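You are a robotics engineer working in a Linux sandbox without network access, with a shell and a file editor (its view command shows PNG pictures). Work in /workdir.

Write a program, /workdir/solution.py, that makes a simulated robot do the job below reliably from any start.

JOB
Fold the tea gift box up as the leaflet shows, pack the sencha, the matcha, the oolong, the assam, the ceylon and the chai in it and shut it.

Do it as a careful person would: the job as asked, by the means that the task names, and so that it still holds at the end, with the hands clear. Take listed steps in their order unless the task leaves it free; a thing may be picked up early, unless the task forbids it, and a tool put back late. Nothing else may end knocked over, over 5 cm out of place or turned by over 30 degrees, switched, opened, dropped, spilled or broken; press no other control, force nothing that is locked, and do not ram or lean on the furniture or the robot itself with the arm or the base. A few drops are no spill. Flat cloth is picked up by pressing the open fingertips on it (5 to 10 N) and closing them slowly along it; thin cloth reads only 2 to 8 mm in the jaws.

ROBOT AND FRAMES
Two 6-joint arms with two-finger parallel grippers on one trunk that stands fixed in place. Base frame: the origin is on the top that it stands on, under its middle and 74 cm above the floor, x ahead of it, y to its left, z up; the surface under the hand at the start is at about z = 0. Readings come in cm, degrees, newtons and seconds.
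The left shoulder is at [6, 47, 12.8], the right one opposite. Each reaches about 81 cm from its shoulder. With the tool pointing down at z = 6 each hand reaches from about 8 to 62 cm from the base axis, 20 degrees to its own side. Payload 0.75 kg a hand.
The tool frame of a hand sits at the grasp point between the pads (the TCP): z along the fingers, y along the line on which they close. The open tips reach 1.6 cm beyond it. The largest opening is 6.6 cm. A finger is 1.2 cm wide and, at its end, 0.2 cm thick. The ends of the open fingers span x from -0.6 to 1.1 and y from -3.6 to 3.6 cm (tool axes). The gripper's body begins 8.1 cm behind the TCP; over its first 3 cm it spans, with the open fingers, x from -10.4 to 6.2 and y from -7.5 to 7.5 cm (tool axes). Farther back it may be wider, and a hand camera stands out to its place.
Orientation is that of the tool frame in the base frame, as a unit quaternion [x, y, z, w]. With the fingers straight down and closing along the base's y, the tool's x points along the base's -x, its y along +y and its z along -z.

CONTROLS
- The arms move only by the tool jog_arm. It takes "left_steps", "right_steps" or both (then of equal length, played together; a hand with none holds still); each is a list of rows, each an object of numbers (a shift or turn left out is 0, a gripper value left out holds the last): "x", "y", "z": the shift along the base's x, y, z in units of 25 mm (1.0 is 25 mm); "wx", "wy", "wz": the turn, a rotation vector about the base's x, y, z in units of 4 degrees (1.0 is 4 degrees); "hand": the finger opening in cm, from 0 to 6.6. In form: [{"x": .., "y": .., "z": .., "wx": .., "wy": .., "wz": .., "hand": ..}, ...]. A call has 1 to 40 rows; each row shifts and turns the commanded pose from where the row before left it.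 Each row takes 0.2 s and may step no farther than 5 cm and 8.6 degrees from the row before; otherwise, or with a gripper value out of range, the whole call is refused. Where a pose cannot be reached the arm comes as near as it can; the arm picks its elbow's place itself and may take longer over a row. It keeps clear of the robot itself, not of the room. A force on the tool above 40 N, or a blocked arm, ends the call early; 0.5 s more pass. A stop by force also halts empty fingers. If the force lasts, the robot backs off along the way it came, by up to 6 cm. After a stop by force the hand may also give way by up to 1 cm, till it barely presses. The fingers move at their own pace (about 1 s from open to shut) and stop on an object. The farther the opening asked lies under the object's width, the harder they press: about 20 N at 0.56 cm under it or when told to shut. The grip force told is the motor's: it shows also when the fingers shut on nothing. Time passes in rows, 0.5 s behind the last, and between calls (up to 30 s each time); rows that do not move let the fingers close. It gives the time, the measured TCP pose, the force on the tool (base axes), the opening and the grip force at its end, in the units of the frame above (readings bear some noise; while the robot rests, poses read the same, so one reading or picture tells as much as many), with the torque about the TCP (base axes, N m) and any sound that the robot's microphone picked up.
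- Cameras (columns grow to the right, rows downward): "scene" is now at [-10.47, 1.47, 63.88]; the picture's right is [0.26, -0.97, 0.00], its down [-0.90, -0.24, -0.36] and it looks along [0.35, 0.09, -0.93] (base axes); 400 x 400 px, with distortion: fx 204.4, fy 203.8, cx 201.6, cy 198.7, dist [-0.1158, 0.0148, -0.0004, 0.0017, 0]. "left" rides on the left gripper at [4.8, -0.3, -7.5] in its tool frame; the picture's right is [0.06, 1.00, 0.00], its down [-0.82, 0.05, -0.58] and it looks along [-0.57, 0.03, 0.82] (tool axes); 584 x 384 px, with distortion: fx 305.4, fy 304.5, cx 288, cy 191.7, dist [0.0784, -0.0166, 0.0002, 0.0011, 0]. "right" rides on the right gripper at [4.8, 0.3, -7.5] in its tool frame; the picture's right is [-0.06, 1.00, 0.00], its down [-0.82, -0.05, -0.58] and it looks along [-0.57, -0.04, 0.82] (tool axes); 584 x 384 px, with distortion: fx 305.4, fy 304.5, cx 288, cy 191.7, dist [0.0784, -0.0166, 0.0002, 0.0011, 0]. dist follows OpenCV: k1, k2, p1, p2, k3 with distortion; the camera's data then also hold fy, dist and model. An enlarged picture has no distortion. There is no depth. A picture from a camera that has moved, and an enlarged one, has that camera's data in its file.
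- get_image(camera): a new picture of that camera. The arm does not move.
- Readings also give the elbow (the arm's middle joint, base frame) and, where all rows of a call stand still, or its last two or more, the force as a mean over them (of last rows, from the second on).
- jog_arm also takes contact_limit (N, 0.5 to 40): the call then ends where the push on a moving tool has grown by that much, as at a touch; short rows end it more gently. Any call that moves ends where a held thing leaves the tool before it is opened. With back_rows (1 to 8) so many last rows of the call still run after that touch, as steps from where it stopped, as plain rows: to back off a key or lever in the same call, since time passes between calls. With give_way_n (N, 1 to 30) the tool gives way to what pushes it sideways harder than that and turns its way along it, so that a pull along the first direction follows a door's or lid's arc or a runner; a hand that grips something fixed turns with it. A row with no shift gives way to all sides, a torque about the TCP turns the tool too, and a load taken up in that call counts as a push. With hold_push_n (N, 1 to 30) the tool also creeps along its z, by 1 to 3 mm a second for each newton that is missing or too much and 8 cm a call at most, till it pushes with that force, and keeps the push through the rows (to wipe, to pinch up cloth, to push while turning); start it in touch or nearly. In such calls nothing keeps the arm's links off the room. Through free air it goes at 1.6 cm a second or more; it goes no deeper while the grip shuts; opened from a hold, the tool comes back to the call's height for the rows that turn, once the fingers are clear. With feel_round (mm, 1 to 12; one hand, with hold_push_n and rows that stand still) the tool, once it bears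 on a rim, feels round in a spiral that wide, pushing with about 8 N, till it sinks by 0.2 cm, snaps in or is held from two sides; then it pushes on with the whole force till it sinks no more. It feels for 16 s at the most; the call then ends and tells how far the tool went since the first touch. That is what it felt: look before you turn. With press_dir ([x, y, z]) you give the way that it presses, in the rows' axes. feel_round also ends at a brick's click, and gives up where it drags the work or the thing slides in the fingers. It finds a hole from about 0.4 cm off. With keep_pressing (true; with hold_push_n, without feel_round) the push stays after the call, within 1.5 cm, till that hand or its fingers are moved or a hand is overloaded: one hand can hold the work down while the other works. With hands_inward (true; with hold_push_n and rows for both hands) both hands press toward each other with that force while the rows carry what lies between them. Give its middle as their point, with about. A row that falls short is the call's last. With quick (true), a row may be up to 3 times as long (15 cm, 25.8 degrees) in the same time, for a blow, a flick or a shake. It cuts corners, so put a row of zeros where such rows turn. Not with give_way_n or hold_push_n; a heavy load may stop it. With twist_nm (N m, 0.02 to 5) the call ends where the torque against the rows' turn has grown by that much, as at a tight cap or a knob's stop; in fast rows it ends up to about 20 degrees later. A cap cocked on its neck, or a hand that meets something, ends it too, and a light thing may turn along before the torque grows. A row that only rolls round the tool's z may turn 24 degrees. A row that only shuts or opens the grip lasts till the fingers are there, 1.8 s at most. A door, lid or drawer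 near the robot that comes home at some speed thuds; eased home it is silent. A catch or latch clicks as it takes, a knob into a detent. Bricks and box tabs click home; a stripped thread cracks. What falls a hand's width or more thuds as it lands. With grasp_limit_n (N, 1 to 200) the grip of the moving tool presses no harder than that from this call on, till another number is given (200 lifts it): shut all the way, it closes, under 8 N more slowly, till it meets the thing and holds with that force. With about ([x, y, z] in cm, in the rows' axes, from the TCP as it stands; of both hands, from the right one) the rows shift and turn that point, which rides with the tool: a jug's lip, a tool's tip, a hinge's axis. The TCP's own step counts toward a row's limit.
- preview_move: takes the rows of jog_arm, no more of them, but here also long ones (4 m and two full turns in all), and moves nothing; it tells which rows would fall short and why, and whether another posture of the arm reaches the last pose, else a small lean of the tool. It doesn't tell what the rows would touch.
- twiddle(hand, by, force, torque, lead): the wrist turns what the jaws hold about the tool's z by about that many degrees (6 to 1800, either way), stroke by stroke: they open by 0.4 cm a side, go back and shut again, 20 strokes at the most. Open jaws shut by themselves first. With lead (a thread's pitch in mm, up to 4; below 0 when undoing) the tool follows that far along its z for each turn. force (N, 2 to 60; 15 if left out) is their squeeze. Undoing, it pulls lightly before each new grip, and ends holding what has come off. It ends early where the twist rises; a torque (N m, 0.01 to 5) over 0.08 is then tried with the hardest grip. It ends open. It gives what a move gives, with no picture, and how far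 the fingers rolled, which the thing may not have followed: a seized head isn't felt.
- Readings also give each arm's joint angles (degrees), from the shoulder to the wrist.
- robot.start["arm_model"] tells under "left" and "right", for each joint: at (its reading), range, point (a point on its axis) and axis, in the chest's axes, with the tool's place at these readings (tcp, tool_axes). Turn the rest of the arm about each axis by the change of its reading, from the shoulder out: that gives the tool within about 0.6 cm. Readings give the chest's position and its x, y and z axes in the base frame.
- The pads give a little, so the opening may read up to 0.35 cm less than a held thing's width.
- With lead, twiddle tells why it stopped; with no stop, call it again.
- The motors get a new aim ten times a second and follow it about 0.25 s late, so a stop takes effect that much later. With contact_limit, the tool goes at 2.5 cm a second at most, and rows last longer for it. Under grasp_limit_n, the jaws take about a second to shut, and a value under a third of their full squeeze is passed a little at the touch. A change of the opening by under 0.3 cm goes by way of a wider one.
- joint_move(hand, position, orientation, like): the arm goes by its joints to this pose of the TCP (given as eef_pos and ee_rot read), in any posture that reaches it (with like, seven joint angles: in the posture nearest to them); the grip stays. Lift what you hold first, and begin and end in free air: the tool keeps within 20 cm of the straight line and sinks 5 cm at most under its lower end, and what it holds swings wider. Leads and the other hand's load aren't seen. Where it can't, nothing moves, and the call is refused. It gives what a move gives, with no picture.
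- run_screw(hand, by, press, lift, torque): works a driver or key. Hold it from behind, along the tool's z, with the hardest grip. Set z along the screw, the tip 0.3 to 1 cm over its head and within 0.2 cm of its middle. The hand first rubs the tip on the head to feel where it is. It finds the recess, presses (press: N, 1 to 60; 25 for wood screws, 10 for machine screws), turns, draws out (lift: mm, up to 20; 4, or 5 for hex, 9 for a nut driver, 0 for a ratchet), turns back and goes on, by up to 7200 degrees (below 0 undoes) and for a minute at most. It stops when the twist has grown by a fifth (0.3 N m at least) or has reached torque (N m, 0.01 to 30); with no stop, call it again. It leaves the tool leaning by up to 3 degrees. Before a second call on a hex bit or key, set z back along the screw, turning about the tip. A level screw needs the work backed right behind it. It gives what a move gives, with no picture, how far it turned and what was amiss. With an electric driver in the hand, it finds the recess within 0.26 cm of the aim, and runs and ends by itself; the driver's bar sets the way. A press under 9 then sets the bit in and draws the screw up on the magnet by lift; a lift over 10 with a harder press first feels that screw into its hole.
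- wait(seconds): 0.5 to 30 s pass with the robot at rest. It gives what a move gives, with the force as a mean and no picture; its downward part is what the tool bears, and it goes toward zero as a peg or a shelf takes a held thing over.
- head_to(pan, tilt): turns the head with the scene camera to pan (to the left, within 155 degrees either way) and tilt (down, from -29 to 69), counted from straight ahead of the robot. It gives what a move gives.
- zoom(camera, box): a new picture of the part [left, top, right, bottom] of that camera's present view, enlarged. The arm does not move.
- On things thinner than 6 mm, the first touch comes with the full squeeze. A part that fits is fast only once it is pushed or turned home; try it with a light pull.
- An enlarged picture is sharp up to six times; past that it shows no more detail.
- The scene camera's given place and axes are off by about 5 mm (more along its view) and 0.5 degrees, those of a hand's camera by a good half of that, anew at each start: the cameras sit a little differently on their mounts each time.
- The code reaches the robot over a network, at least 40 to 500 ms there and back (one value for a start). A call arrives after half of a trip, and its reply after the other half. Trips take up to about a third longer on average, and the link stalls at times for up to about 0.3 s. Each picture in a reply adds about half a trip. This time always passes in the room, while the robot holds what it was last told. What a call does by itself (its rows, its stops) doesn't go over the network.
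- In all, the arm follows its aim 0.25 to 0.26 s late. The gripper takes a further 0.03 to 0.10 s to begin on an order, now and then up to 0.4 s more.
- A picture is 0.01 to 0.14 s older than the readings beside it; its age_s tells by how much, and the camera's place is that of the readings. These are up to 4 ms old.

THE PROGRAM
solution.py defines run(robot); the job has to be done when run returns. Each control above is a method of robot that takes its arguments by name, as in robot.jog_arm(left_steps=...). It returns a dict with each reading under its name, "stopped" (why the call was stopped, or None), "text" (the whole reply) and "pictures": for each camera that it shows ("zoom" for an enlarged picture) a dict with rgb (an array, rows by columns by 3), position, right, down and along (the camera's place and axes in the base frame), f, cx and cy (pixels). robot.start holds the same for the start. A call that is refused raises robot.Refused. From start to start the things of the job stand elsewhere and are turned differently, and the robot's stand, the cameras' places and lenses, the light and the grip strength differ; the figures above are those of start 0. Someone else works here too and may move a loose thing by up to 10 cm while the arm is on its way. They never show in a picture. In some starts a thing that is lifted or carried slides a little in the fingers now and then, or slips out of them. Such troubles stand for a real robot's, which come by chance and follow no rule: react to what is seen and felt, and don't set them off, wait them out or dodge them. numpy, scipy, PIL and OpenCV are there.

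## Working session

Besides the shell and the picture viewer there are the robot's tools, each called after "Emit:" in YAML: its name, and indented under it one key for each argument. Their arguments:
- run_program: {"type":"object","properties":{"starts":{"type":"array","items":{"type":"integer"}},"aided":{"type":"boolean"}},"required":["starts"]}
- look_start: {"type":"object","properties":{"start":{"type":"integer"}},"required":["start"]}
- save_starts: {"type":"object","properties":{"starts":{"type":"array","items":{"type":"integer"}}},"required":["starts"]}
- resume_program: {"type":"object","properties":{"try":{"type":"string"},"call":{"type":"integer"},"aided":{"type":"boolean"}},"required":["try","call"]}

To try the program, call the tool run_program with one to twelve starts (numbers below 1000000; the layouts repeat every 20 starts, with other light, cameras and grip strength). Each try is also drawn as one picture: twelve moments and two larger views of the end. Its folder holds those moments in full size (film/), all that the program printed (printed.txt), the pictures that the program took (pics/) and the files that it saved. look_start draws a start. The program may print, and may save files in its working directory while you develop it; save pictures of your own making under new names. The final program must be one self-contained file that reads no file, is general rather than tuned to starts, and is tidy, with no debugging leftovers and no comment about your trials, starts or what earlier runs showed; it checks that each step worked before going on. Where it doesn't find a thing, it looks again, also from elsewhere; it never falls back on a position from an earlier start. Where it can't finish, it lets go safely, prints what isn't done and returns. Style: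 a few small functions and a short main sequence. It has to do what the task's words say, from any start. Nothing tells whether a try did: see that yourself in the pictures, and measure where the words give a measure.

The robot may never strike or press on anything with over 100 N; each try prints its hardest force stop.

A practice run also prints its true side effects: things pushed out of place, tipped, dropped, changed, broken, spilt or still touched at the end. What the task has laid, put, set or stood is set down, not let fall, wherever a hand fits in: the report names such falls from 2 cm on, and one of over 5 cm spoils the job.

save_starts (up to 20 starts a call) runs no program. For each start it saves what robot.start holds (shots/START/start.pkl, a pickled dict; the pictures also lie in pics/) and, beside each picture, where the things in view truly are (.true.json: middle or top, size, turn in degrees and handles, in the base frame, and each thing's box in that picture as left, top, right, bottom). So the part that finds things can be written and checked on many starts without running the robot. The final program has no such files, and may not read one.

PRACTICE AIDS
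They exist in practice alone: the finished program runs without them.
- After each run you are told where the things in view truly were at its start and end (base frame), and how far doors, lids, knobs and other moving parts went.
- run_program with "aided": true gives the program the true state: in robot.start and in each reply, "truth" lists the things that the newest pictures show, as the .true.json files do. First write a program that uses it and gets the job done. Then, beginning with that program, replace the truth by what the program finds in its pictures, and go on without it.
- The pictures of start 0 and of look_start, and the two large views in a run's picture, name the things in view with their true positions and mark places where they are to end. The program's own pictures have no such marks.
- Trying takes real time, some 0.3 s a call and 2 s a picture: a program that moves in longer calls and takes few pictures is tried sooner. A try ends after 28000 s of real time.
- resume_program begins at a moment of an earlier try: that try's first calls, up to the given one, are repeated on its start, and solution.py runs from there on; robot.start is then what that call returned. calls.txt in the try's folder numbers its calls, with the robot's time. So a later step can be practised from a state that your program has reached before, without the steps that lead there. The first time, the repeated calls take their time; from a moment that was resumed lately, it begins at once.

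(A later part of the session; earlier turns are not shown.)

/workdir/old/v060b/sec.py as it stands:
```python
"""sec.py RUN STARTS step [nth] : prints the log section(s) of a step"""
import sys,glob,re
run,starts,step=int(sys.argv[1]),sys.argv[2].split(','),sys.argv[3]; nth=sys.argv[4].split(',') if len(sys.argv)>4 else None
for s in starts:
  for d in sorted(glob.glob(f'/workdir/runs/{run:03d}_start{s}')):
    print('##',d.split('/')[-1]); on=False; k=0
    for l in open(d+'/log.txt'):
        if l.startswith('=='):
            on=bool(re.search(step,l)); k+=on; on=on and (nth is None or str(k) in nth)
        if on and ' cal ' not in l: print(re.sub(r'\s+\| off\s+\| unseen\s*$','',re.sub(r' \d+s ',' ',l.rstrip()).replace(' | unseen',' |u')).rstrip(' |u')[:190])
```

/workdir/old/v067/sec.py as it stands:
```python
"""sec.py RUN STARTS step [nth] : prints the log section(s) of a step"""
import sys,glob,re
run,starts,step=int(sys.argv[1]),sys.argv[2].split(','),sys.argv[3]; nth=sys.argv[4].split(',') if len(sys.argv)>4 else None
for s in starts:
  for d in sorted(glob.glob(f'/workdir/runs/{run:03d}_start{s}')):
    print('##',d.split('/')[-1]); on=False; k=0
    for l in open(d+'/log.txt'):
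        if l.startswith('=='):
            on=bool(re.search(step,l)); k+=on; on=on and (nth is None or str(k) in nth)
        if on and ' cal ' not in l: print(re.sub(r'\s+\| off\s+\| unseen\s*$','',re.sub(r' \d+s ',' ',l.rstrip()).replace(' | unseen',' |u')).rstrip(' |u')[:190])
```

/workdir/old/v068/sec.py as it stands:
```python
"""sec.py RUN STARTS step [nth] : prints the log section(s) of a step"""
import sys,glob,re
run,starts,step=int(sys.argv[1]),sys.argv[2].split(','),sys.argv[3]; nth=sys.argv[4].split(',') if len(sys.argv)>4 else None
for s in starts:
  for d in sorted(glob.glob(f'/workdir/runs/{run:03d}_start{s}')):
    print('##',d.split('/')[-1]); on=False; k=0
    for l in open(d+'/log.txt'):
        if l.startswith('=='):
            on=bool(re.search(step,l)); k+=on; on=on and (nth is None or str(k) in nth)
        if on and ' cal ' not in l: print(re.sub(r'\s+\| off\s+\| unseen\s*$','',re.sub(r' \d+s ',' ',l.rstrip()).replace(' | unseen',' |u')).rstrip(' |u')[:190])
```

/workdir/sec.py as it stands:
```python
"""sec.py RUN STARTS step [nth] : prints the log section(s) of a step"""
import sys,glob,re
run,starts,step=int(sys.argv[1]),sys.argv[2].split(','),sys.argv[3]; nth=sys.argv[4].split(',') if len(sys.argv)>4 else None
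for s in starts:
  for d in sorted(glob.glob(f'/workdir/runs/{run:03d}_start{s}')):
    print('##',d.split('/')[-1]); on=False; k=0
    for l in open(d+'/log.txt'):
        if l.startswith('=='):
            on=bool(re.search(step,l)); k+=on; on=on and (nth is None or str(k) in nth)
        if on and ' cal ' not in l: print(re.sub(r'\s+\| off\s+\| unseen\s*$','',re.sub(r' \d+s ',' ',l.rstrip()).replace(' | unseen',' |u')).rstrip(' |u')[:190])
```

```bash
cd /workdir; sed -n 316,442p job.py
```

```text
    """The hand with one fingertip on the inner wall as it rolls over, the other at that height on the front wall."""
    frame = np.linalg.inv(st.frame()) @ st.frame("inner", front=front, rim=min(roll, 96), inner=max(roll - 96, 0))
    inner = carry(frame, (-15.35, 0, -0.1))
    outer = inner - (3.4, 0, 2.8) if height is None else np.array([-6.8, 0, height])
    (x, _, z), (dx, _, dz) = outer, inner - outer
    width = np.hypot(dx, dz)
    at = across_wall(st, hand, x, z, -np.degrees(np.arctan2(dz, dx)), np.interp(roll, (80, 150), (0, 20)), -width / 2)
    return Leg(at, -UP * 4 * np.sin(np.radians(roll)), 0.5, width - 0.4 * roll / 180 * (height is not None))


def roll_front(st, hand):
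    """One finger rolls the inner wall over the ears while the other backs the front wall; then the jaws close on both."""
    arm, other = st.arms[hand], OTHER[hand]
    st.clicks = 0
    pinch_side(st, other, 3.5)
    st.move({other: bending(st, other, f"{other} side", [{f"{other} side": 90}])})
    st.box[f"{other} side"] = 90
    st.look(["front", "rim"])
    front, roll = st.box["front"], st.box["rim"] + st.box["inner"]
    start = astride(st, hand, front - 10, roll - 15)
    stages = [(front, roll), (65, max(roll, 48)), (85, max(roll, 55))]
    stages += [(90, *stage) for stage in ((75, 4.0), (90, 3.7), (105, 3.3), (120, 2.8), (135, 2.3), (150, 1.9)) if stage[0] > roll]
    st.move({hand: st.over(hand, start.pose, 9, start.width) + [astride(st, hand, *stage) for stage in stages]})
    for rock in (7, 12, 16):
        z = carry(np.linalg.inv(st.frame()), arm.tip())[2] + 0.1
        way = [Leg(across_wall(st, hand, x, z, tilt), step=0.3, width=0)
               for x, tilt in ((-5.8, 10), (-6.1, 2), (-6.3, -rock), (-6.3, -rock), (-6.3, 0))]
        st.move({hand: way + way[-1:] * 2})  # rocking lifts the tabs over the floor
        if arm.width < 1.15:
            return lock_front(st, hand)
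        st.move({hand: [Leg(arm.goal, width=2.8)] * 2 + [astride(st, hand, 90, 150, 2.0)]})
    raise Failure("the inner wall doesn't come down")


def lock_front(st, hand):
    """The other hand presses on the rim while this one loosens and renews its grip, till the tabs click home."""
    shut, other = st.arms[hand].goal, OTHER[hand]
    st.box.update({name: 90 for name in NAMES if name in ("front", "rim", "inner") or name.endswith(("side", "front ear"))})
    st.move({other: let_go(st, other)})
    st.move({other: aside(st, other)})
    for force in (16, 20, 24):
        if st.clicks < 2:
            st.look()
            press = st.finger(other, st.spot(hand, -6.2, -4.5, 4.7), 35, 38)
            st.move({other: st.over(other, pose(1.8 * UP) @ press, 8, 0)}, free=True)
            st.settle(other)
            st.move({other: [Leg(press, -force * UP, 0.5)]})
            st.move({hand: [Leg(shut, width=1.3)] * 4 + [Leg(shut, width=0)] * 4})
            st.move({other: [Leg(pose(4 * UP) @ press)]})
            st.move({other: aside(st, other)})
    if not st.clicks:
        raise Failure("the tabs don't click home")
    st.move({hand: let_go(st, hand)})
    st.move({hand: aside(st, hand)})


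# ---------------------------------------------------------------- the back wall and the lid

LID_FRONT, LID_REAR = (20.7, -0.5), (15.9, -1.5)  # where the hands touch the lid: in line, so that the box doesn't turn


def pushing_lid(st, hand, y, stages):
    """The way of a hand that pushes the lid from behind, that far from its middle; a stage gives its two creases' angles."""
    way = []
    for back, lid in stages:
        frame = st.frame("lid", back=back, lid=lid)
        spot = carry(frame, (np.interp(lid, (0, 45), (17.5, 19.5)), SIDE[hand] * y, 0))
        at = st.finger(hand, spot, np.interp(back + lid, (70, 160), (50, 25)), 22)
        way.append(Leg(behind(at, frame, 2.4), frame[:3, 2] * np.interp(back, (20, 90), (0, 2)), 1.2))
    return way


def raise_back(st, hand):
    """Tips the box to get under the lid, and raises the back wall by it; then slides the box to where both hands reach."""
    other = OTHER[hand]
    grip = grip_pose(st, other, f"{other} front ear", (-9.6, SIDE[other] * 10.8), (-0.36, -SIDE[other]), 90)
    pinch(st, other, grip, {hand: aside(st, hand)})
    way = pushing_lid(st, hand, 9.6, [(back, 0) for back in arc(18, 98)])
    slip_under(st, hand, way[0].pose, swung(st, other, (-6.8, 0, 0), (0, -1, 0), 15), 0)
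    st.move({hand: way + way[-1:] * 8 + way[:0:-1] + [Leg(pose(st.frame()[:3, 1] * 5 * SIDE[hand]) @ way[1].pose)]})
    place = {"x": 13.7, "y": 10.2, "yaw": -5}
    way = bending(st, other, "floor", [place])
    st.move({other: way + let_go(st, other, way[-1].pose)})
    park(st)
    st.box.update(place, back=37)


def fold_flap(st, hand):
    """Twists the flap up while laying the lid down, and presses it over. Left short of the square, it wedges the lid shut."""
    back, spot = st.box["back"], (25.3, SIDE[hand] * 4)
    steep = max(st.box["flap"], 65 - back)  # a flatter hand would lean on the leaflet
    grips = [grip_pose(st, hand, "flap", spot, (-1, -SIDE[hand] * 0.4), 90, back=b, lid=0, flap=flap)
             for b, flap in np.linspace((back, steep), (0, 100), 8)]
    face = st.frame("lid")[:3, 2]
    gap = face @ (carry(st.frame("flap"), (*spot, 0)) - carry(grips[0], TIP))
    hold_down(st, OTHER[hand], 1, 2.6)
    pinch(st, hand, pose(gap * face) @ grips[0], opening=4.8)
    st.move({hand: [Leg(grip, step=1) for grip in grips[1:]]})
    st.box.update(back=0, lid=0, flap=100)
    hold_down(st, OTHER[hand], 12.6, 6.2, (35, 15, 0))
    fold_over(st, hand, "flap", (26, 4), 148, 0, 90, (5, 5, 20))
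    park(st)
    st.box.update(back=14, flap=68)


def fold_wing(st, hand):
    """A finger goes under the wing; the other hand pins the lid, and the wing is pressed over on it."""
    wing = f"{hand} wing"
    outside, under = (fork(st, hand, st.spot(hand, 16.8, y, 0.5)) for y in (12.8, 10.4))
    st.move({hand: st.over(hand, outside, width=FORK)}, free=True)
    st.settle(hand, 0.2)
    st.move({hand: [Leg(under, step=0.8)]})
    hold_down(st, OTHER[hand], 13, 3.3, (27, 5, 28))
    st.box["back"] = 0
    fold_over(st, hand, wing, (16.8, 10.35), 174, 5)
    park(st)
    st.box.update({"back": 14, wing: 89})


def on_lid(st, hand, lid, spot, toward, width=None, push=(0, 0, 0)):
    """A hand that leans to its own side, with one fingertip on the lid and the other at or toward a point (x, z) of the box."""
    s, floor = SIDE[hand], st.frame()[:3, :3]
    tip = carry(st.frame("lid", back=90, lid=lid), (*spot, -0.15))
    span = carry(st.frame(), (toward[0], spot[1], toward[1])) - tip
    width, sense = width or np.linalg.norm(span), np.sign(span @ floor[:, 0])
    jaws = sense * unit(span)
    at = hand_pose(tip, np.cross(floor[:, 1], jaws) - 0.4 * s * floor[:, 1], s * jaws, -sense * s * width / 2)
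```

```bash
cd /workdir; for s in 22 23 32; do echo "## $s"; awk '/HINDER/{on=1} on' runs/075_start$s/log.txt | cut -c1-200 | head -42; done
```

```text
## 22
HINDER 0
#169 440s  l 10.9,26.6,12.4 e 0.5,0.5,0.4 F -3,2,-2 w3.2 | r 12.4,-31.8,12.9 e 1.0,0.1,0.9 F 4,4,2 | 
#170 look q0.71  | off  | unseen back=15
#171 survey  se(-6.8,22.4) ma(-8.1,-18.3) oo(-1.1,20.2) as(-1.5,-21.8) ce(10.6,19.8) ch(9.5,-20.7)
== pick_tin left #171
#172 446s  l -6.9,21.3,4.1 e 0.3,-0.5,0.4 F 1,-1,2 w5.1 | 
#174 448s  l -6.5,21.9,1.0 e 0.4,-0.3,0.3 F -1,-2,9 w5.1 | 
#175 449s  l -6.4,22.0,0.9 e 0.4,-0.2,0.2 F -1,-3,14 w3.6 | 
== set_tin_down left #175
#176 451s  l -2.1,22.1,6.8 e 0.6,-0.2,0.1 F -2,4,-1 w3.6 | 
  TEXT ["left hand out of reach, approached as far as the arm can: row 3 (row 3: the arm would meet the robot's body; short by 0.6 cm and 0.0 degrees)"]
#177 452s  l -7.1,26.4,7.0 e 0.0,0.0,0.0 F 3,-7,-0 w3.6 | 
!! set_tin_down left: a move was stopped
== back_off left #177
#178 455s  l -7.2,23.2,13.8 e -0.4,0.0,0.1 F -0,4,-2 w5.6 | 
#179 457s  r 14.0,-33.8,20.7 e 0.8,-0.2,0.5 F -0,-0,-3 w3.2 | 
#180 460s  l 10.3,25.9,12.1 e -0.1,-0.2,0.1 F -4,2,-1 w5.6 | r 12.1,-31.8,12.2 e 0.6,0.2,0.2 F 0,-0,2 w3.2 | 
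== pick_tin right #182
#183 466s  r -7.7,-17.4,3.0 e 0.0,0.7,-0.6 F 0,1,3 w5.1 | 
#185 468s  r -8.4,-17.5,0.6 e -0.3,0.2,-0.1 F 3,-8,15 w5.1 | 
#186 470s  r -8.8,-17.6,0.5 e -0.8,0.2,-0.1 F -0,-0,5 w3.6 | 
== set_tin_down right #186
#187 472s  r -1.9,-17.6,7.0 e -0.0,0.0,-0.1 F -2,-5,-0 w3.6 | 
#188 474s  r -12.7,-14.9,6.5 e -0.3,0.1,-0.1 F 1,-5,-0 w3.6 | 
#189 475s  r -12.6,-15.1,3.3 e -0.2,-0.1,-0.1 F -1,1,3 w3.6 | 
#190 476s  r -12.4,-15.1,3.2 e -0.1,-0.1,-0.1 F -1,-1,1 w3.6 | 
#191 478s  r -12.3,-14.9,0.5 e 0.1,0.1,-0.2 F -2,2,1 w3.6 | 
  TEXT ["right hand out of reach, approached as far as the arm can: row 1 (row 1: the arm would meet the robot's body; short by 0.6 cm and 1.0 degrees)"]
#192 480s  r -12.3,-14.9,0.5 e 0.0,0.0,0.0 F 0,2,-2 w4.5 | 
!! set_tin_down right: a move was stopped
== back_off right #192
  TEXT ["right hand out of reach, approached as far as the arm can: row 1 (row 1: the arm would meet the robot's body; short by 1.1 cm and 1.0 degrees)"]
#193 481s  r -12.4,-14.9,0.5 e 0.0,0.0,0.0 F 1,1,-1 w6.4 | 
#194 483s  l 11.8,27.2,19.3 e 0.1,-0.2,0.2 F 0,-0,-4 | 
  TEXT ["right hand out of reach, approached as far as the arm can: row 1 (row 1: the arm would meet the robot's body; short by 4.6 cm and 2.0 degrees)"]
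#195 484s  l 11.9,27.2,19.4 e 0.0,0.0,0.0 F 1,-1,-4 | r -12.4,-14.8,0.9 e 0.0,0.0,0.0 F 1,3,-4 w6.4 | 
!! back_off right: a move was stopped
FAILURE a move was stopped
## 23
HINDER 0
#167 432s  l 10.5,25.7,12.3 e 0.1,-0.0,0.3 F -3,1,-1 w3.2 | r 11.9,-32.1,12.6 e 0.3,0.2,0.6 F 3,4,0 | 
#168 look q0.67  | off yaw=-1 | unseen 
#169 survey  se(-10.2,21.0) ma(-5.0,-20.3) oo(1.3,21.2) as(1.2,-21.1) ce(9.0,20.7) ch(10.7,-20.0)
== pick_tin left #169
#170 438s  l -10.2,20.5,4.0 e -0.0,-0.2,0.4 F -0,-0,1 w5.1 | 
#172 439s  l -10.4,20.4,0.8 e -0.1,-0.2,0.2 F -0,-1,2 w5.1 | 
#173 441s  l -10.4,20.5,0.7 e -0.2,-0.1,0.0 F -1,-5,4 w3.6 | 
== set_tin_down left #173
#174 443s  l -2.6,20.7,7.1 e 0.0,-0.1,0.2 F -0,4,0 w3.6 | 
#175 444s  l -7.3,25.4,6.8 e 0.4,-1.0,0.1 F 9,-15,2 w3.6 | 
#176 446s  l -7.8,25.4,3.6 e -0.1,-1.1,0.2 F 5,-16,9 w3.6 | 
#177 447s  l -7.9,25.5,3.4 e -0.2,-0.9,0.1 F 1,-16,7 w3.6 | 
#178 448s  l -7.9,25.6,3.4 e -0.2,-0.9,0.1 F 2,-20,8 w3.6 | 
#179 450s  l -7.8,26.2,1.4 e -0.1,-0.2,0.8 F 1,-12,29 w3.6 | 
#180 452s  l -7.3,24.5,6.4 e 0.2,0.8,0.4 F 0,-0,-4 w4.5 | 
#181 455s  l 9.3,25.7,11.7 e -1.1,-0.0,-0.3 F -3,1,-1 w4.5 | r 11.9,-32.2,12.6 e 0.3,0.1,0.6 F 2,1,1 | 
== pick_tin right #181
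#182 459s  r -4.6,-19.8,4.5 e 0.2,0.2,0.8 F 1,2,2 w5.2 | 
#184 460s  r -4.5,-20.4,0.9 e 0.1,-0.2,0.3 F 0,1,1 w5.2 | 
#185 462s  r -4.4,-20.4,0.8 e 0.2,-0.2,0.2 F 1,2,4 w3.6 | 
== set_tin_down right #185
#186 463s  r -2.0,-20.4,6.8 e -0.4,-0.2,0.1 F -2,-5,-1 w3.6 | 
#187 465s  r -12.6,-15.9,6.4 e -0.3,-0.5,-0.2 F 2,-5,-0 w3.6 | 
#188 467s  r -13.3,-16.0,3.0 e -1.0,-0.6,-0.3 F 0,-0,4 w3.6 | 
#189 468s  r -13.2,-16.0,3.0 e -1.0,-0.7,-0.4 F -0,-3,0 w3.6 | 
#190 468s  r -13.1,-16.0,2.9 e -0.8,-0.6,-0.5 F 0,-7,1 w3.6 | 
#191 470s  r -13.1,-15.3,1.0 e -0.8,0.1,0.3 F -2,0,9 w3.6 | 
  TEXT ["right hand out of reach, approached as far as the arm can: row 1 (row 1: the arm would meet the robot's body; short by 0.5 cm and 1.0 degrees)"]
#192 472s  r -13.1,-15.4,0.7 e 0.0,0.0,0.0 F 1,-2,-2 w4.5 | 
!! set_tin_down right: a move was stopped
== back_off right #192
  TEXT ["right hand out of reach, approached as far as the arm can: row 1 (row 1: the arm would meet the robot's body; short by 0.3 cm and 1.0 degrees)"]
#193 473s  r -13.2,-15.3,0.9 e 0.0,0.0,0.0 F 1,-0,-1 w6.4 | 
#194 475s  l 9.9,27.9,18.5 e -0.7,0.7,-0.6 F 0,-0,-3 w6.4 | 
  TEXT ["right hand out of reach, approached as far as the arm can: row 1 (row 1: the arm would meet the robot's body; short by 3.4 cm and 2.0 degrees)"]
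#195 476s  l 9.9,28.0,18.5 e 0.0,0.0,0.0 F 2,0,-2 w6.4 | r -13.2,-15.3,0.9 e 0.0,0.0,0.0 F 0,0,-3 w6.4 | 
!! back_off right: a move was stopped
FAILURE a move was stopped
## 32
HINDER 0
#162 439s  l 9.6,25.3,12.6 e 0.3,0.3,0.6 F -4,1,-2 w3.2 | r 13.2,-32.9,12.4 e 0.2,-0.1,0.4 F 3,4,1 | 
#163 look q0.76  | off  | unseen 
#164 survey  se(-9.6,20.8) ma(-7.1,-20.7) oo(-1.2,21.0) as(1.3,-19.3) ce(5.2,17.3) ch(9.0,-21.4)
== pick_tin left #164
#165 445s  l -9.2,20.0,4.1 e 0.3,-0.5,0.4 F -0,-1,1 w5.1 | 
#167 447s  l -9.3,20.2,0.8 e 0.1,-0.3,0.1 F 0,-1,3 w5.1 | 
#168 448s  l -9.3,20.3,0.7 e 0.1,-0.3,0.0 F 1,-2,6 w3.7 | 
== set_tin_down left #168
#169 450s  l -3.3,20.8,7.1 e 0.2,-0.1,0.2 F -1,4,0 w3.7 | 
  TEXT ["left hand out of reach, approached as far as the arm can: row 3 (row 3: the arm would meet the robot's body; short by 1.0 cm and 0.0 degrees)"]
#170 452s  l -8.1,24.3,6.9 e 0.0,0.0,0.0 F 1,-5,-2 w3.7 | 
!! set_tin_down left: a move was stopped
== back_off left #170
#171 454s  l -8.2,20.6,13.6 e -0.4,-0.3,0.0 F -1,4,-2 w5.7 | 
#172 456s  r 14.7,-34.9,20.7 e 0.6,-0.3,1.0 F 0,1,-3 w3.2 | 
#173 459s  l 9.4,24.8,12.0 e 0.1,-0.2,-0.0 F -4,1,-1 w5.7 | r 13.6,-32.9,12.9 e 0.5,-0.1,0.9 F 0,-1,3 w3.2 | 
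== pick_tin right #175
#176 465s  r -6.6,-20.6,3.6 e 0.1,0.0,-0.1 F 1,1,2 w5.1 | 
#178 468s  r -6.4,-20.7,0.5 e 0.2,0.1,-0.1 F -1,0,1 w5.1 | 
#179 469s  r -6.4,-20.7,0.5 e 0.1,0.0,-0.2 F -1,1,5 w3.7 | 
== set_tin_down right #179
#180 471s  r -0.8,-20.4,7.3 e -0.1,0.0,0.1 F -1,-5,0 w3.7 | 
#181 473s  r -11.2,-17.0,6.5 e 0.2,-0.0,-0.2 F 2,-3,0 w3.7 | 
#182 474s  r -11.4,-17.2,3.2 e 0.0,-0.2,-0.2 F -1,-0,2 w3.7 | 
#183 475s  r -11.5,-17.2,3.0 e -0.1,-0.2,-0.3 F -0,0,2 w3.7 | 
#184 476s  r -11.6,-17.3,3.0 e -0.1,-0.3,-0.4 F 1,-2,-1 w3.7 | 
#185 478s  r -11.5,-17.1,0.5 e -0.1,-0.1,-0.1 F -1,-0,1 w3.7 | 
  TEXT ["right hand out of reach, approached as far as the arm can: row 1 (row 1: the arm would meet the robot's body; short by 1.0 cm and 1.0 degrees)"]
#186 480s  r -11.7,-17.1,0.6 e 0.0,0.0,0.0 F 0,-0,-1 w4.5 | 
!! set_tin_down right: a move was stopped
== back_off right #186
  TEXT ["right hand out of reach, approached as far as the arm can: row 1 (row 1: the arm would meet the robot's body; short by 1.0 cm and 1.0 degrees)"]
#187 481s  r -11.6,-17.0,0.7 e 0.0,0.0,0.0 F -1,1,-1 w6.4 | 
#188 484s  l 11.4,26.4,19.1 e 0.4,0.0,0.0 F 1,-0,-4 | 
  TEXT ["right hand out of reach, approached as far as the arm can: row 1 (row 1: the arm would meet the robot's body; short by 4.3 cm and 2.0 degrees)"]
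#189 485s  l 11.4,26.4,19.1 e 0.0,0.0,0.0 F 1,0,-3 | r -11.5,-16.9,0.9 e 0.0,0.0,0.0 F 2,2,-2 w6.4 | 
!! back_off right: a move was stopped
FAILURE a move was stopped
```

```bash
cd /workdir; for s in 28 20; do echo "## $s"; awk '/HINDER/{on=1} on' runs/075_start$s/log.txt | grep -v '^#[0-9]* [0-9]*s' | cut -c1-170 | head -64; done
```

```text
## 28
HINDER 0
#168 look q0.81  | off x=0.2 back=-2 | unseen 
== pick_tin left #169
== set_tin_down left #173
== pick_tin right #181
== set_tin_down right #185
#195 look q0.81  | off x=0.2 back=-2 | unseen 
== pack_tin sencha #196
== pick_tin left #196
!! pick_tin left: the tin is out of reach
== back_off left #273
#280 look q0.81  | off x=0.2 back=-2 | unseen 
== pick_tin left #281
!! pick_tin left: the tin is out of reach
== back_off left #358
#365 look q0.81  | off x=0.2 back=-2 | unseen 
== pick_tin left #366
!! pick_tin left: the tin is out of reach
== back_off left #443
#450 look q0.81  | off x=0.2 back=-2 | unseen 
== pick_tin left #451
!! pick_tin left: the tin is out of reach
== back_off left #528
#535 look q0.81  | off x=0.2 back=-2 | unseen 
== pick_tin left #536
!! pick_tin left: the tin is out of reach
== back_off left #613
#620 look q0.81  | off x=0.2 back=-2 | unseen 
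== pick_tin left #621
!! pick_tin left: the tin is out of reach
== back_off left #698
#705 look q0.81  | off x=0.2 back=-2 | unseen 
!! pack_tin sencha: the sencha can't be packed
FAILURE the sencha can't be packed
## 20
HINDER 1
#170 look q0.76  | off x=0.1 | unseen 
== pick_tin left #171
== set_tin_down left #175
  TEXT ["left hand out of reach, approached as far as the arm can: row 3 (row 3: the arm would meet the robot's body; short by 0.6 cm and 0.0 degrees)"]
!! set_tin_down left: a move was stopped
== back_off left #177
== pick_tin right #182
== set_tin_down right #186
  TEXT ["right hand out of reach, approached as far as the arm can: row 2 (row 2: the arm would meet the robot's body; short by 1.1 cm and 0.0 degrees)"]
!! set_tin_down right: a move was stopped
== back_off right #189
#196 look q0.76  | off x=0.1 | unseen 
== pack_tin sencha #200
== pick_tin left #200
== set_tin_down left #207
#216 look q0.78  | off yaw=-1 | unseen 
== pack_tin matcha #217
== pick_tin right #217
== set_tin_down right #222
#231 look q0.76  | off yaw=-1 | unseen 
== pack_tin oolong #235
== pick_tin left #235
== set_tin_down left #253
#262 look q0.74  | off y=0.2 | unseen 
== pack_tin assam #266
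== pick_tin left #266
!! pick_tin left: the tin is gone
== back_off left #269
#276 look q0.76  | off y=0.1 | unseen 
== pick_tin left #280
!! pick_tin left: the tin is gone
== back_off left #283
#290 look q0.76  | off y=0.1 | unseen 
== pick_tin left #294
!! pick_tin left: the tin is gone
== back_off left #297
#304 look q0.76  | off y=0.1 | unseen 
== pick_tin left #308
!! pick_tin left: the tin is gone
== back_off left #311
#318 look q0.76  | off y=0.1 | unseen 
== pick_tin left #322
!! pick_tin left: the tin is gone
== back_off left #325
#332 look q0.76  | off y=0.1 | unseen 
== pick_tin left #336
!! pick_tin left: the tin is gone
== back_off left #339
#346 look q0.76  | off y=0.1 | unseen 
!! pack_tin assam: the assam can't be packed
FAILURE the assam can't be packed
```

```bash
cd /workdir; for s in 25 26 35 38; do echo "## $s"; awk '/HINDER/{on=1} /== shut_lid/{on=0} on' runs/075_start$s/log.txt | grep -v '^#[0-9]* [0-9]*s' | grep -v 'look q' | cut -c1-150 | head -34; done
```

```text
## 25
HINDER 0
== pick_tin left #164
== set_tin_down left #168
  TEXT ["left hand out of reach, approached as far as the arm can: row 2 (row 2: the arm would meet the robot's body; short by 0.8 cm and 0.0 degrees)
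!! set_tin_down left: a move was stopped
== back_off left #171
== pick_tin right #176
  TEXT ["right hand out of reach, approached as far as the arm can: row 3 (row 3: the arm can't take that pose from this posture; short by 0.6 cm and 
!! pick_tin right: a move was stopped
== back_off right #179
== pack_tin sencha #187
== pick_tin left #187
== set_tin_down left #207
== pack_tin matcha #217
== pick_tin right #217
!! pick_tin right: the tin is gone
== back_off right #220
== pick_tin right #228
== set_tin_down right #233
== pack_tin oolong #243
== pick_tin left #243
== set_tin_down left #248
== pack_tin assam #256
== pick_tin right #256
== set_tin_down right #261
== pack_tin ceylon #271
== pick_tin left #271
== set_tin_down left #276
== pack_tin chai #286
== pick_tin right #286
== set_tin_down right #291
## 26
HINDER 0
== pick_tin left #164
== set_tin_down left #168
== pick_tin right #174
!! pick_tin right: the tin isn't in the jaws
== back_off right #178
== pack_tin sencha #186
== pick_tin left #186
== set_tin_down left #217
== pick_tin left #225
== set_tin_down left #230
== pack_tin matcha #238
== pick_tin right #238
== set_tin_down right #243
== pack_tin oolong #253
== pick_tin left #253
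== set_tin_down left #258
== pack_tin assam #266
== pick_tin right #266
== set_tin_down right #271
== pack_tin ceylon #281
== pick_tin left #281
== set_tin_down left #286
== pack_tin chai #294
== pick_tin right #294
== set_tin_down right #299
## 35
HINDER 0
== pick_tin left #163
== set_tin_down left #167
== pick_tin right #175
== set_tin_down right #179
== pack_tin sencha #190
== pick_tin left #190
== set_tin_down left #219
== pick_tin left #227
== set_tin_down left #232
== pack_tin matcha #242
== pick_tin right #242
== set_tin_down right #278
== pick_tin right #288
== set_tin_down right #293
== pack_tin oolong #303
== pick_tin left #303
== set_tin_down left #308
== pack_tin assam #318
== pick_tin right #318
== set_tin_down right #323
== pack_tin ceylon #333
== pick_tin left #333
== set_tin_down left #338
== pack_tin chai #348
== pick_tin right #348
== set_tin_down right #353
## 38
HINDER 0
== pick_tin left #162
== set_tin_down left #166
  TEXT ["left hand out of reach, approached as far as the arm can: row 3 (row 3: the arm would meet the robot's body; short by 0.8 cm and 0.0 degrees)
!! set_tin_down left: a move was stopped
== back_off left #168
== pick_tin right #173
== set_tin_down right #177
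  STOP stopped in row 3 (right hand): the force on the tool passed its limit at 40 N (the readings are from after the stop); the commanded pose is now
!! set_tin_down right: a move was stopped
== back_off right #183
  TEXT ["right hand out of reach, approached as far as the arm can: row 1 (row 1: the arm would meet the robot's body; short by 0.6 cm and 1.0 degrees
== pack_tin sencha #191
== pick_tin left #191
== set_tin_down left #220
== pick_tin left #230
== set_tin_down left #235
== pack_tin matcha #243
== pick_tin right #243
== set_tin_down right #250
== pack_tin oolong #260
== pick_tin left #260
== set_tin_down left #265
== pack_tin assam #273
== pick_tin right #273
== set_tin_down right #278
== pack_tin ceylon #286
== pick_tin left #286
== set_tin_down left #291
== pack_tin chai #299
== pick_tin right #299
== set_tin_down right #304
```

```bash
cd /workdir; cat vis.py see.py
```

```text
# ---------------------------------------------------------------- the box

CARD = 0.3


def mirrored(half):
    """The whole outline of a panel from its left half."""
    return half + [(x, -y) for x, y in half[::-1]]


def box_panels():
    """name: (parent, point on the crease, its axis, outline in the flat blank).

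    Box axes: x toward the lid, y to the left. The outline's closing edge is the crease."""
    fore, aft = (0, 1, 0), (0, -1, 0)
    panels = {
        "floor": (None, (0, 0), fore, mirrored([(-6.65, 8.15), (6.65, 8.15)])),
        "front": ("floor", (-6.65, 0), fore, mirrored([(-6.65, 8.15), (-11.15, 8.15)])),
        "rim": ("front", (-11.15, 0), fore, mirrored([(-11.15, 7.75), (-11.8, 7.75)])),
        "inner": ("rim", (-11.8, 0), fore, mirrored(
            [(-11.8, 7.75), (-15.95, 7.45), (-15.95, 6.15), (-16.25, 5.95), (-16.25, 2.8), (-15.95, 2.6)])),
        "back": ("floor", (6.65, 0), aft, mirrored([(6.65, 8.07), (11.15, 8.07)])),
        "lid": ("back", (11.15, 0), aft, mirrored([(11.15, 7.7), (23.4, 7.7)])),
        "flap": ("lid", (23.4, 0), aft, mirrored([(23.4, 7.1), (27.0, 6.0)])),
    }
    pairs = {
        "side": ("floor", (0, 8.15), None, [(-6.3, 8.15), (-6.3, 12.5), (6.3, 12.5), (6.3, 8.15)]),
        "front ear": ("side", (-6.3, 0), fore,
                      [(-6.3, 8.35), (-12.05, 8.35), (-12.05, 11.3), (-10.1, 12.35), (-6.3, 12.35)]),
        "back ear": ("side", (6.3, 0), aft, [(6.3, 8.35), (11.45, 8.35), (11.45, 11.35), (9.6, 12.35), (6.3, 12.35)]),
        "wing": ("lid", (0, 7.7), None, [(11.65, 7.7), (11.9, 8.45), (12.4, 9.2), (13.3, 10.0), (14.45, 10.7),
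                                         (15.75, 11.3), (21.25, 11.3), (22.6, 7.7)]),
    }
    for hand, s in SIDE.items():
        for name, (parent, (x, y), axis, outline) in pairs.items():
            parent = f"{hand} side" if parent == "side" else parent
            panels[f"{hand} {name}"] = (parent, (x, s * y), axis or (s, 0, 0), [(u, s * v) for u, v in outline])
    return panels


PANELS = box_panels()
NAMES = list(PANELS)
SLOTS = [[(-6.13, s * 2.6), (-6.13, s * 6.2), (-5.68, s * 6.2), (-5.68, s * 2.6)] for s in (1, -1)]


def panel_frames(state):
    """Where each panel is: 4x4 maps from the flat blank to the table."""
    frames = {}
    for name, (parent, point, axis, _) in PANELS.items():
        if parent is None:
            frames[name] = pose([state["x"], state["y"], 0], turn(UP, state["yaw"]))
        else:
            frames[name] = frames[parent] @ turn_about([*point, CARD / 2], axis, state[name])
    return frames


def inside(outline, xy):
    """Which of the points lie in the polygon."""
    a = np.array(outline, float)
    b = np.roll(a, -1, 0)
    x, y = np.transpose(xy)[:2, :, None]
    cross = a[:, 0] + (y - a[:, 1]) * (b[:, 0] - a[:, 0]) / (b[:, 1] - a[:, 1] + 1e-12)
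    return (((a[:, 1] > y) != (b[:, 1] > y)) & (x < cross)).sum(1) % 2 == 1


def on_card(xy):
    """Which of the points lie on the flat blank."""
    return np.any([inside(PANELS[n][3], xy) for n in NAMES], 0) & ~np.any([inside(slot, xy) for slot in SLOTS], 0)


def cut_edges(gap=0.35):
    """Points along the cut edges of the blank: their panel, place and outward direction."""
    found = []
    rings = [(name, PANELS[name][3]) for name in NAMES] + [("floor", slot) for slot in SLOTS]
    for name, ring in rings:
        for a, b in zip(np.array(ring), np.roll(ring, -1, 0)):
            count = max(1, int(np.linalg.norm(b - a) / gap))
            found += [(NAMES.index(name), a + (b - a) * (k + 0.5) / count, s * unit([b[1] - a[1], a[0] - b[0]]))
                      for k in range(count) for s in (1, -1)]
    panel, point, out = map(np.array, zip(*found))
    keep = on_card(point - 0.05 * out) & ~on_card(point + 0.05 * out)
    return panel[keep], point[keep], out[keep]


EDGE_PANEL, EDGE_POINT, EDGE_OUT = cut_edges()

# ---------------------------------------------------------------- seeing


class View:
    """A picture with its camera; `place` maps the camera's axes to the table."""

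    def __init__(self, picture, shift=np.eye(4)):
        self.rgb = picture["rgb"]
        axes = Rotation.from_matrix(np.column_stack([picture[k] for k in ("right", "down", "along")])).as_matrix()
        self.place = shift @ pose(picture["position"], axes)
        self.lens = np.array([[picture["f"], 0, picture["cx"]], [0, picture.get("fy", picture["f"]), picture["cy"]],
                              [0, 0, 1]], float)
        self.dist = np.array(picture.get("dist", np.zeros(5)), float)
        grey = cv2.GaussianBlur(self.rgb.astype(np.float32) @ np.float32([0.2, 0.35, 0.45]), (0, 0), 0.7)
        self.light = grey / np.percentile(grey, 95)
        red, green, blue = cv2.split(np.log(cv2.GaussianBlur(self.rgb.astype(np.float32), (0, 0), 0.7) + 6))
        self.tones = 0.3 * green + 1.6 * (blue - red)  # mostly the hue, which shadows hardly change
        dark = cv2.morphologyEx((self.light < 0.2).astype(np.uint8), cv2.MORPH_OPEN, np.ones((9, 9), np.uint8))
        self.clear = cv2.erode(1 - dark, np.ones((7, 7), np.uint8), borderValue=0).astype(np.float32)

    def pixels(self, points, place=None):
        p = carry(np.linalg.inv(self.place if place is None else place), points)
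        xy = np.clip(p[..., :2] / np.maximum(p[..., 2:], 0.1), -1.6, 1.6)
        x, y, r2 = xy[..., 0], xy[..., 1], (xy ** 2).sum(-1)
        k1, k2, p1, p2, k3 = self.dist
        scale = 1 + r2 * (k1 + r2 * (k2 + r2 * k3))
        bent = np.stack([x * scale + 2 * p1 * x * y + p2 * (r2 + 2 * x * x),
                         y * scale + p1 * (r2 + 2 * y * y) + 2 * p2 * x * y], -1)
        return bent * np.diag(self.lens)[:2] + self.lens[:2, 2]

    def on_plane(self, pixels, height):
        xy = cv2.undistortPoints(np.array(pixels, float).reshape(-1, 1, 2), self.lens, self.dist)[:, 0]
        rays = np.column_stack([xy, np.ones(len(xy))]) @ self.place[:3, :3].T
        return self.place[:3, 3] + rays * (height - self.place[2, 3]) / rays[:, 2:]


def sample(image, pixels):
    return map_coordinates(image, [pixels[..., 1], pixels[..., 0]], order=1, cval=0.0)


def visible_edges(state, eye):
    """The cut edges that the box doesn't hide from the eye: their numbers, and which face shows."""
    frames = panel_frames(state)
    stack = np.array([frames[n] for n in NAMES])
    eyes = np.array([carry(np.linalg.inv(f), eye) for f in stack])
    level = np.where(eyes[EDGE_PANEL, 2] > CARD / 2, CARD, 0.0)
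    flat = np.column_stack([EDGE_POINT, level])
    points = np.einsum("nij,nj->ni", stack[EDGE_PANEL, :3, :3], flat) + stack[EDGE_PANEL, :3, 3]
    seen = np.abs(eyes[EDGE_PANEL, 2] - level) > 0.08 * np.linalg.norm(points - eye, axis=1)
    seen &= (EDGE_PANEL != NAMES.index("flap")) | (EDGE_POINT[:, 0] < 25.5) | (points[:, 2] > 2)  # under the leaflet
    for k, name in enumerate(NAMES):
        local = carry(np.linalg.inv(stack[k]), points)
        for face in (0, CARD):
            share = (face - local[:, 2]) / (eyes[k, 2] - local[:, 2] + 1e-9)
            hit = local + share[:, None] * (eyes[k] - local)
            seen &= ~((share > 0.004) & (share < 1) & (EDGE_PANEL != k) & inside(PANELS[name][3], hit))
    return np.flatnonzero(seen), level[seen]


def edge_pixels(view, state, place, which, level):
    """Where these edge points show in the view, and the outward direction there."""
    frames = panel_frames(state)
    stack = np.array([frames[n] for n in NAMES])[EDGE_PANEL[which]]
    along = EDGE_OUT[which] @ [[0, 1], [-1, 0]]
    flat = np.stack([np.column_stack([EDGE_POINT[which] + 0.1 * d, level]) for d in (0, along, EDGE_OUT[which])])
    at, on, out = view.pixels(np.einsum("nij,knj->kni", stack[:, :3, :3], flat) + stack[:, :3, 3], place)
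    normal = (on - at) @ [[0, 1], [-1, 0]]
    normal /= np.linalg.norm(normal, axis=1, keepdims=True) + 1e-9
    return at, normal * np.sign(((out - at) * normal).sum(1, keepdims=True))


def edge_strength(view, at, normal, reach):
    """How sharply the picture turns darker outward, pixel by pixel along each normal."""
    steps = np.arange(-reach - 1, reach + 2)
    path = at[:, None] + steps[None, :, None] * normal[:, None]
    light, clear = sample(view.light, path), sample(view.clear, path)
    drop = (light[:, :-2] - light[:, 2:]) / (light[:, :-2] + light[:, 2:] + 0.25)
    return drop * (clear[:, 1:-1] > 0.99), clear[:, reach + 1] > 0.99


def fit_box(view, state, loose, spread=None, pivot=None):
    """Lays the box's cut edges on the picture.

    `loose` tells how far each named value of the state may be off, `spread` (6x6) how far the camera may be
    shifted and turned (cm, degrees) about `pivot`. Gives the state, the camera's correction, the share of the
    edges that were found, and the values' covariance."""
    keys = list(loose)
    pivot = view.place[:3, 3] if pivot is None else pivot
    root = block_diag(np.linalg.cholesky(np.eye(6) * 1e-8 if spread is None else spread), *loose.values())

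    def unpack(z):
        v = root @ z
        return {**state, **{k: state[k] + d for k, d in zip(keys, v[6:])}}, nudge(v[:6], pivot)

    def linearised(z):
        now, shift = unpack(z)
        edges = visible_edges(now, (shift @ view.place)[:3, 3])
        at, normal = edge_pixels(view, now, shift @ view.place, *edges)
        half = np.array(view.light.shape[::-1]) / 2
        near = (np.abs(at - half) < half + 60).all(1)
        slopes = []
        for step in np.eye(len(z)) * 0.01:
            now, shift = unpack(z + step)
            slopes.append(((edge_pixels(view, now, shift @ view.place, *edges)[0] - at) * normal).sum(1) / 0.01)
        return at[near], normal[near], np.array(slopes).T[near]

    def search(z, scale):
        at, normal, slopes = linearised(z)
        reach = int(np.clip(2.5 * scale * np.percentile(np.linalg.norm(slopes, axis=1), 80), 4, 60))
        drop = np.clip(edge_strength(view, at, normal, reach)[0], 0, 0.12)
        drop = gaussian_filter1d(maximum_filter1d(drop, 1 + 2 * (reach // 12), axis=1), 0.7 + reach / 20, axis=1)
        tries = np.random.default_rng(0).normal(size=(4000, len(z))) * scale
        offsets = np.clip(np.rint(tries @ slopes.T).astype(int), -reach, reach) + reach
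        score = drop[np.arange(len(at)), offsets].sum(1) - 0.05 * ((z + tries) ** 2).sum(1)
        return z + tries[np.argsort(-score)[:4]]

    def polish(z):
        for reach in (12, 8, 5, 3, 3):
            at, normal, slopes = linearised(z)
            drop, clear = edge_strength(view, at, normal, reach)
            steps = np.arange(-reach, reach + 1)
            best = np.clip((np.minimum(drop, 0.1 + 0.2 * drop) * (1 - 0.4 * np.abs(steps) / reach)).argmax(1), 1, 2 * reach - 1)
            a, b, c = (drop[np.arange(len(at)), best + k] for k in (-1, 0, 1))
            off = steps[best] + np.clip((a - c) / (2 * (a - 2 * b + c) - 1e-9), -1, 1)
            move = np.zeros(len(z))
            for _ in range(6):
                weight = (b > 0.025) / (1 + ((off - slopes @ move) / max(0.8, reach / 4)) ** 2) ** 2 / 4
                info = slopes.T @ (slopes * weight[:, None]) + np.eye(len(z))
                move = np.linalg.solve(info, slopes.T @ (weight * off) - z)
            z = z + move
        found = (b > 0.025) & (np.abs(off - slopes @ move) < 1.2)
        return found.sum() - 0.3 * (clear & ~found).sum() - z @ z / 2, z, found.sum(), clear.sum(), info

    zero = np.zeros(len(root))
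    starts = [zero] + [search(z, 0.3)[0] for z in search(zero, 1.0)]
    _, z, found, shown, info = max(map(polish, starts), key=lambda result: result[0])
    return (*unpack(z), (int(found), int(shown)), root @ np.linalg.inv(info) @ root.T)


# ---------------------------------------------------------------- seeing how the box is folded

CUT_TONE = -0.53  # a cut through the card is darker and browner than the table
FACE_TONES = (-0.25, 0, 0.2, 0.6, 1), (-0.28, -0.06, 0.1, 0.3, 0.4)  # a face's tone by how far it turns to the light
LIGHT = (0.25, 0, 1)
STEPS = {"x": 0.12, "y": 0.12, "yaw": 0.5, "back": 1, "lid": 1}


def card_faces():
    """The faces of the panels as slabs of card: their panel, outward direction, whether they are cuts, and corners."""
    for k, name in enumerate(NAMES):
        ring = np.array(PANELS[name][3])
        for z in (0, CARD):
            yield k, UP * np.sign(z - CARD / 2), False, [(x, y, z) for x, y in ring]
        for slot in SLOTS if name == "floor" else ():
            yield k, UP, True, [(x, y, CARD) for x, y in slot]
        for a, b in zip(ring, np.roll(ring, -1, 0)):
            for out in unit([b[1] - a[1], a[0] - b[0]]) * [[1], [-1]]:
                if not on_card([(a + b) / 2 + 0.05 * out]):
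                    yield k, (*out, 0), True, [(*a, 0), (*b, 0), (*b, CARD), (*a, CARD)]


*FACES, FACE_CORNERS = zip(*card_faces())
FACE_PANEL, FACE_OUT, FACE_CUT = map(np.array, FACES)
FACE_START = np.cumsum([0, *map(len, FACE_CORNERS)])
CORNERS, CORNER_PANEL = np.vstack(FACE_CORNERS), np.repeat(FACE_PANEL, np.diff(FACE_START))


def box_corners(state):
    frames = np.array(list(panel_frames(state).values()))[CORNER_PANEL]
    return np.einsum("nij,nj->ni", frames[:, :3, :3], CORNERS) + frames[:, :3, 3]


def far_to_near(frames, corners, eye):
    """An order in which the panels can be drawn over each other."""
    levels = np.einsum("pk,pck->pc", frames[:, :3, 2], np.vstack([corners, eye]) - frames[:, None, :3, 3]) - CARD / 2
    levels, first = levels[:, :-1] * np.sign(levels[:, -1:]), np.searchsorted(CORNER_PANEL, range(len(NAMES)))
    may_cover = (np.maximum.reduceat(levels, first, 1) < 0.33) | (np.minimum.reduceat(levels, first, 1) > -0.33).T
    waits_for = (may_cover & ~may_cover.T).astype(int)
    for _ in NAMES:
        panel = waits_for.sum(1).argmin()
        waits_for[:, panel], waits_for[panel, panel] = 0, 99
        yield panel


def sketch(view, state):
    """The tones in which the box would show in the view."""
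    frames, eye = np.array(list(panel_frames(state).values())), view.place[:3, 3]
    corners = np.einsum("nij,nj->ni", frames[CORNER_PANEL, :3, :3], CORNERS) + frames[CORNER_PANEL, :3, 3]
    out = np.einsum("nij,nj->ni", frames[FACE_PANEL, :3, :3], FACE_OUT)
    shown = ((eye - corners[FACE_START[:-1]]) * out).sum(1) > 0
    tones = 128 + 100 * np.where(FACE_CUT, CUT_TONE, np.interp(out @ LIGHT, *FACE_TONES))
    pixels = np.rint(32 * view.pixels(corners) + 8).astype(np.int32)  # in sixteenths, of an image of twice the size
    image = np.full(np.multiply(view.light.shape, 2), 128, np.uint8)
    for panel in far_to_near(frames, corners, eye):
        for k in np.flatnonzero(shown & (FACE_PANEL == panel)):
            cv2.fillPoly(image, [pixels[FACE_START[k]:FACE_START[k + 1]]], tones[k], shift=4)
    return cv2.resize(image, view.light.shape[::-1], interpolation=cv2.INTER_AREA).astype(np.float32) / 100


def edges_of(tones, blur):
    """An image's slopes along its columns and rows; no edge counts for more than one."""
    tones = cv2.GaussianBlur(tones, (0, 0), blur)
    dx, dy = (cv2.Sobel(tones, -1, k, 1 - k, ksize=1) for k in (1, 0))
    return np.array([dx, dy]) / np.sqrt(dx * dx + dy * dy + 0.012)


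def place_box(view, state, reach):
    """The state with the box slid (by up to `reach` cm) and turned to where its edges meet the picture's."""
    middle = np.array([state["x"], state["y"], 2])
    margin = int(np.linalg.norm(view.pixels(middle + (0, reach, 0)) - view.pixels(middle)) / 2)
    seen = [np.pad(e, margin) for e in edges_of(cv2.pyrDown(view.tones), 0.8) * cv2.pyrDown(view.clear)]
    found = []
    for yaw in state["yaw"] + np.arange(-3 * reach, 3 * reach, 1.5):
        drawn = edges_of(cv2.pyrDown(sketch(view, {**state, "yaw": yaw})), 0.95)
        _, match, _, at = cv2.minMaxLoc(sum(cv2.matchTemplate(s, d, cv2.TM_CCORR) for s, d in zip(seen, drawn)))
        found.append((match, *view.on_plane(view.pixels(middle) + 2 * np.subtract(at, margin), 2)[0, :2], yaw))
    return {**state, **dict(zip(("x", "y", "yaw"), max(found)[1:]))}


def fit_folds(view, expected, panels):
    """Draws the box with these panels at all angles. Gives the best drawing's merit, the share of its edges
    that the picture has too, and its state."""
    seen = edges_of(view.tones, 0.7)

    def rated(state):
        drawn = edges_of(sketch(view, state), 1.0) * view.clear
        met, shown = np.vdot(drawn, seen), np.vdot(drawn, drawn) + 1
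        surprise = sum(np.log1p(((state[name] - expected[name]) / 7) ** 2) for name in panels)
        return met - 0.4 * shown - 10 * surprise, met / shown, state

    def scan(best, key, values):
        return max([best] + [rated({**best[2], key: value}) for value in values], key=lambda rating: rating[0])

    def refine(best, keys, size):
        for key in keys:
            best = scan(best, key, best[2][key] + size * STEPS.get(key, 2) * np.array([-3, -2, -1, 1, 2, 3]))
        return best

    best = refine(rated(expected), ("x", "y", "yaw"), 1)
    for name in sorted(panels, key=NAMES.index):
        best = scan(best, name, np.arange(-30 if "ear" in name else 0, 112, STEPS.get(name, 2)))
    for size in (1, 0.6, 0.3):
        best = refine(best, ("x", "y", "yaw", *panels), size)
    return best
```

```bash
cd /workdir; grep -h ' cal ' runs/07[3-5]_*/log.txt | awk '{print $4}' | sort -n | awk '{a[NR]=$1} END{print NR,a[1],a[2],a[3],a[int(NR*.05)],a[int(NR/2)],a[NR]}'; python3 sec.py 075 21,24,25,26,33,35,38 'shut_lid|lid_from|press_lid' | grep -E '##|squeezed|lowered|side look|==|!!|look' | cut -c1-190; awk '/pack_tin matcha/{on=1} /pack_tin oolong/{on=0} on' runs/075_start25/log.txt | grep -E 'survey|!!' ; grep survey runs/075_start25/log.txt | head -3
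```

```text
97 (101, (103, (105, (107, (274, (340,
## 075_start21
== shut_lid left #255
#275 squeezed l -3.0,-0.4,8.1 e -0.1,0.1,-0.1 F -3,4,0 w2.5 | r 5.8,-1.3,5.5 e 1.2,0.2,0.2 F 2,-4,1 w5.9
#277 lowered l -3.3,-0.7,6.6 e 0.3,-0.2,0.4 F -2,2,-3 w2.6 | r 5.8,-1.3,5.4 e 1.3,0.2,0.2 F 1,-3,2 w5.9
#283 look q0.83  | off x=0.1 lid=-2
== lid_from_the_side left #283
   side look 96
## 075_start24
== shut_lid left #270
#290 squeezed l -3.1,-0.6,8.2 e -0.2,-0.1,-0.0 F -3,1,1 w2.6 | r 6.1,-1.3,5.4 e 1.6,0.2,0.1 F -0,-4,2 w6.0
#292 lowered l -3.5,-0.4,6.2 e 0.2,0.1,0.0 F -4,-3,0 w2.6 | r 6.2,-1.3,5.4 e 1.6,0.2,0.1 F -0,-4,1 w6.0
#298 look q0.75  | off x=0.2 yaw=1
== lid_from_the_side left #298
   side look 95.7
## 075_start25
== shut_lid left #301
#321 squeezed l -3.3,-0.8,8.2 e -0.3,-0.3,0.0 F -4,-3,1 w2.6 | r 5.8,-1.8,5.2 e 1.3,-0.3,0.0 F -0,-4,1 w5.9
#323 lowered l -3.6,-0.4,6.4 e 0.1,0.1,0.2 F -4,-5,-1 w2.6 | r 6.0,-1.8,5.2 e 1.4,-0.3,0.0 F -0,-2,1 w5.9
#329 look q0.68  | off lid=-2
== lid_from_the_side left #329
   side look 93
## 075_start26
== shut_lid left #309
#327 squeezed l -3.1,-0.6,8.3 e -0.2,-0.1,0.1 F -2,0,2 w2.5 | r 5.9,-1.7,5.3 e 1.3,-0.2,0.1 F -0,-4,-0 w6.0
#329 lowered l -3.5,-0.5,6.2 e 0.2,0.0,-0.0 F -2,-2,-2 w2.6 | r 5.9,-1.8,5.3 e 1.4,-0.2,0.1 F -1,-4,2 w5.9
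#335 look q0.76  | off lid=-3
== lid_from_the_side left #335
   side look 96
## 075_start33
== shut_lid left #264
#284 squeezed l -3.1,-0.7,8.4 e -0.2,-0.2,0.2 F -3,1,2 w2.6 | r 6.0,-1.6,5.4 e 1.4,-0.1,0.2 F 1,-2,1 w5.9
#286 lowered l -3.5,-0.4,6.0 e 0.2,0.1,-0.2 F -3,-2,-2 w2.5 | r 6.1,-1.6,5.4 e 1.5,-0.1,0.1 F 1,-2,2 w5.9
#292 look q0.75  | off y=-0.1 lid=-3
== lid_from_the_side left #292
   side look 97
## 075_start35
== shut_lid left #363
#383 squeezed l -3.4,-0.6,8.1 e -0.4,-0.1,-0.1 F -2,4,2 w2.6 | r 5.4,-1.5,5.6 e 0.8,0.0,0.4 F -1,-5,2 w6.0
#385 lowered l -3.8,-0.6,6.3 e -0.1,-0.1,0.1 F -2,-0,1 w2.6 | r 5.4,-1.5,5.6 e 0.9,0.0,0.3 F -0,-4,2 w6.0
#391 look q0.74  | off y=-0.1 lid=-2
== lid_from_the_side left #391
   side look 96
## 075_start38
== shut_lid left #314
#334 squeezed l -3.2,-0.6,8.3 e -0.3,-0.1,0.1 F -3,0,3 w2.6 | r 6.1,-2.0,5.2 e 1.5,-0.5,-0.0 F 0,-3,2 w5.9
#336 lowered l -3.2,-0.3,6.2 e 0.5,0.2,-0.0 F -1,-5,-0 w2.6 | r 6.2,-2.0,5.2 e 1.7,-0.5,-0.1 F -1,-4,1 w5.9
#342 look q0.77  | off x=0.2 lid=-2
== lid_from_the_side left #342
   side look 96
!! pick_tin right: the tin is gone
#228 survey  se(-2.0,4.3) ma(-13.6,-30.0) oo(-2.6,19.5) as(1.6,-25.9) ce(7.6,20.0) ch(11.6,-18.6)
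#243 survey  se(-2.0,4.3) ma(-1.9,-4.5) oo(-2.4,19.7) as(1.4,-25.8) ce(7.8,20.2) ch(11.5,-18.5)
#164 survey  se(-10.0,20.5) ma(-6.1,-25.9) oo(-2.3,19.6) as(1.4,-25.9) ce(7.8,20.1) ch(11.5,-18.6)
#187 survey  se(-7.8,23.2) ma(-6.1,-25.8) oo(-2.3,19.7) as(1.4,-25.8) ce(7.8,20.1) ch(11.5,-18.6)
#217 survey  se(-2.0,4.4) ma(-6.1,-26.0) oo(-2.5,19.6) as(1.4,-25.9) ce(7.7,20.0) ch(11.5,-18.6)
```

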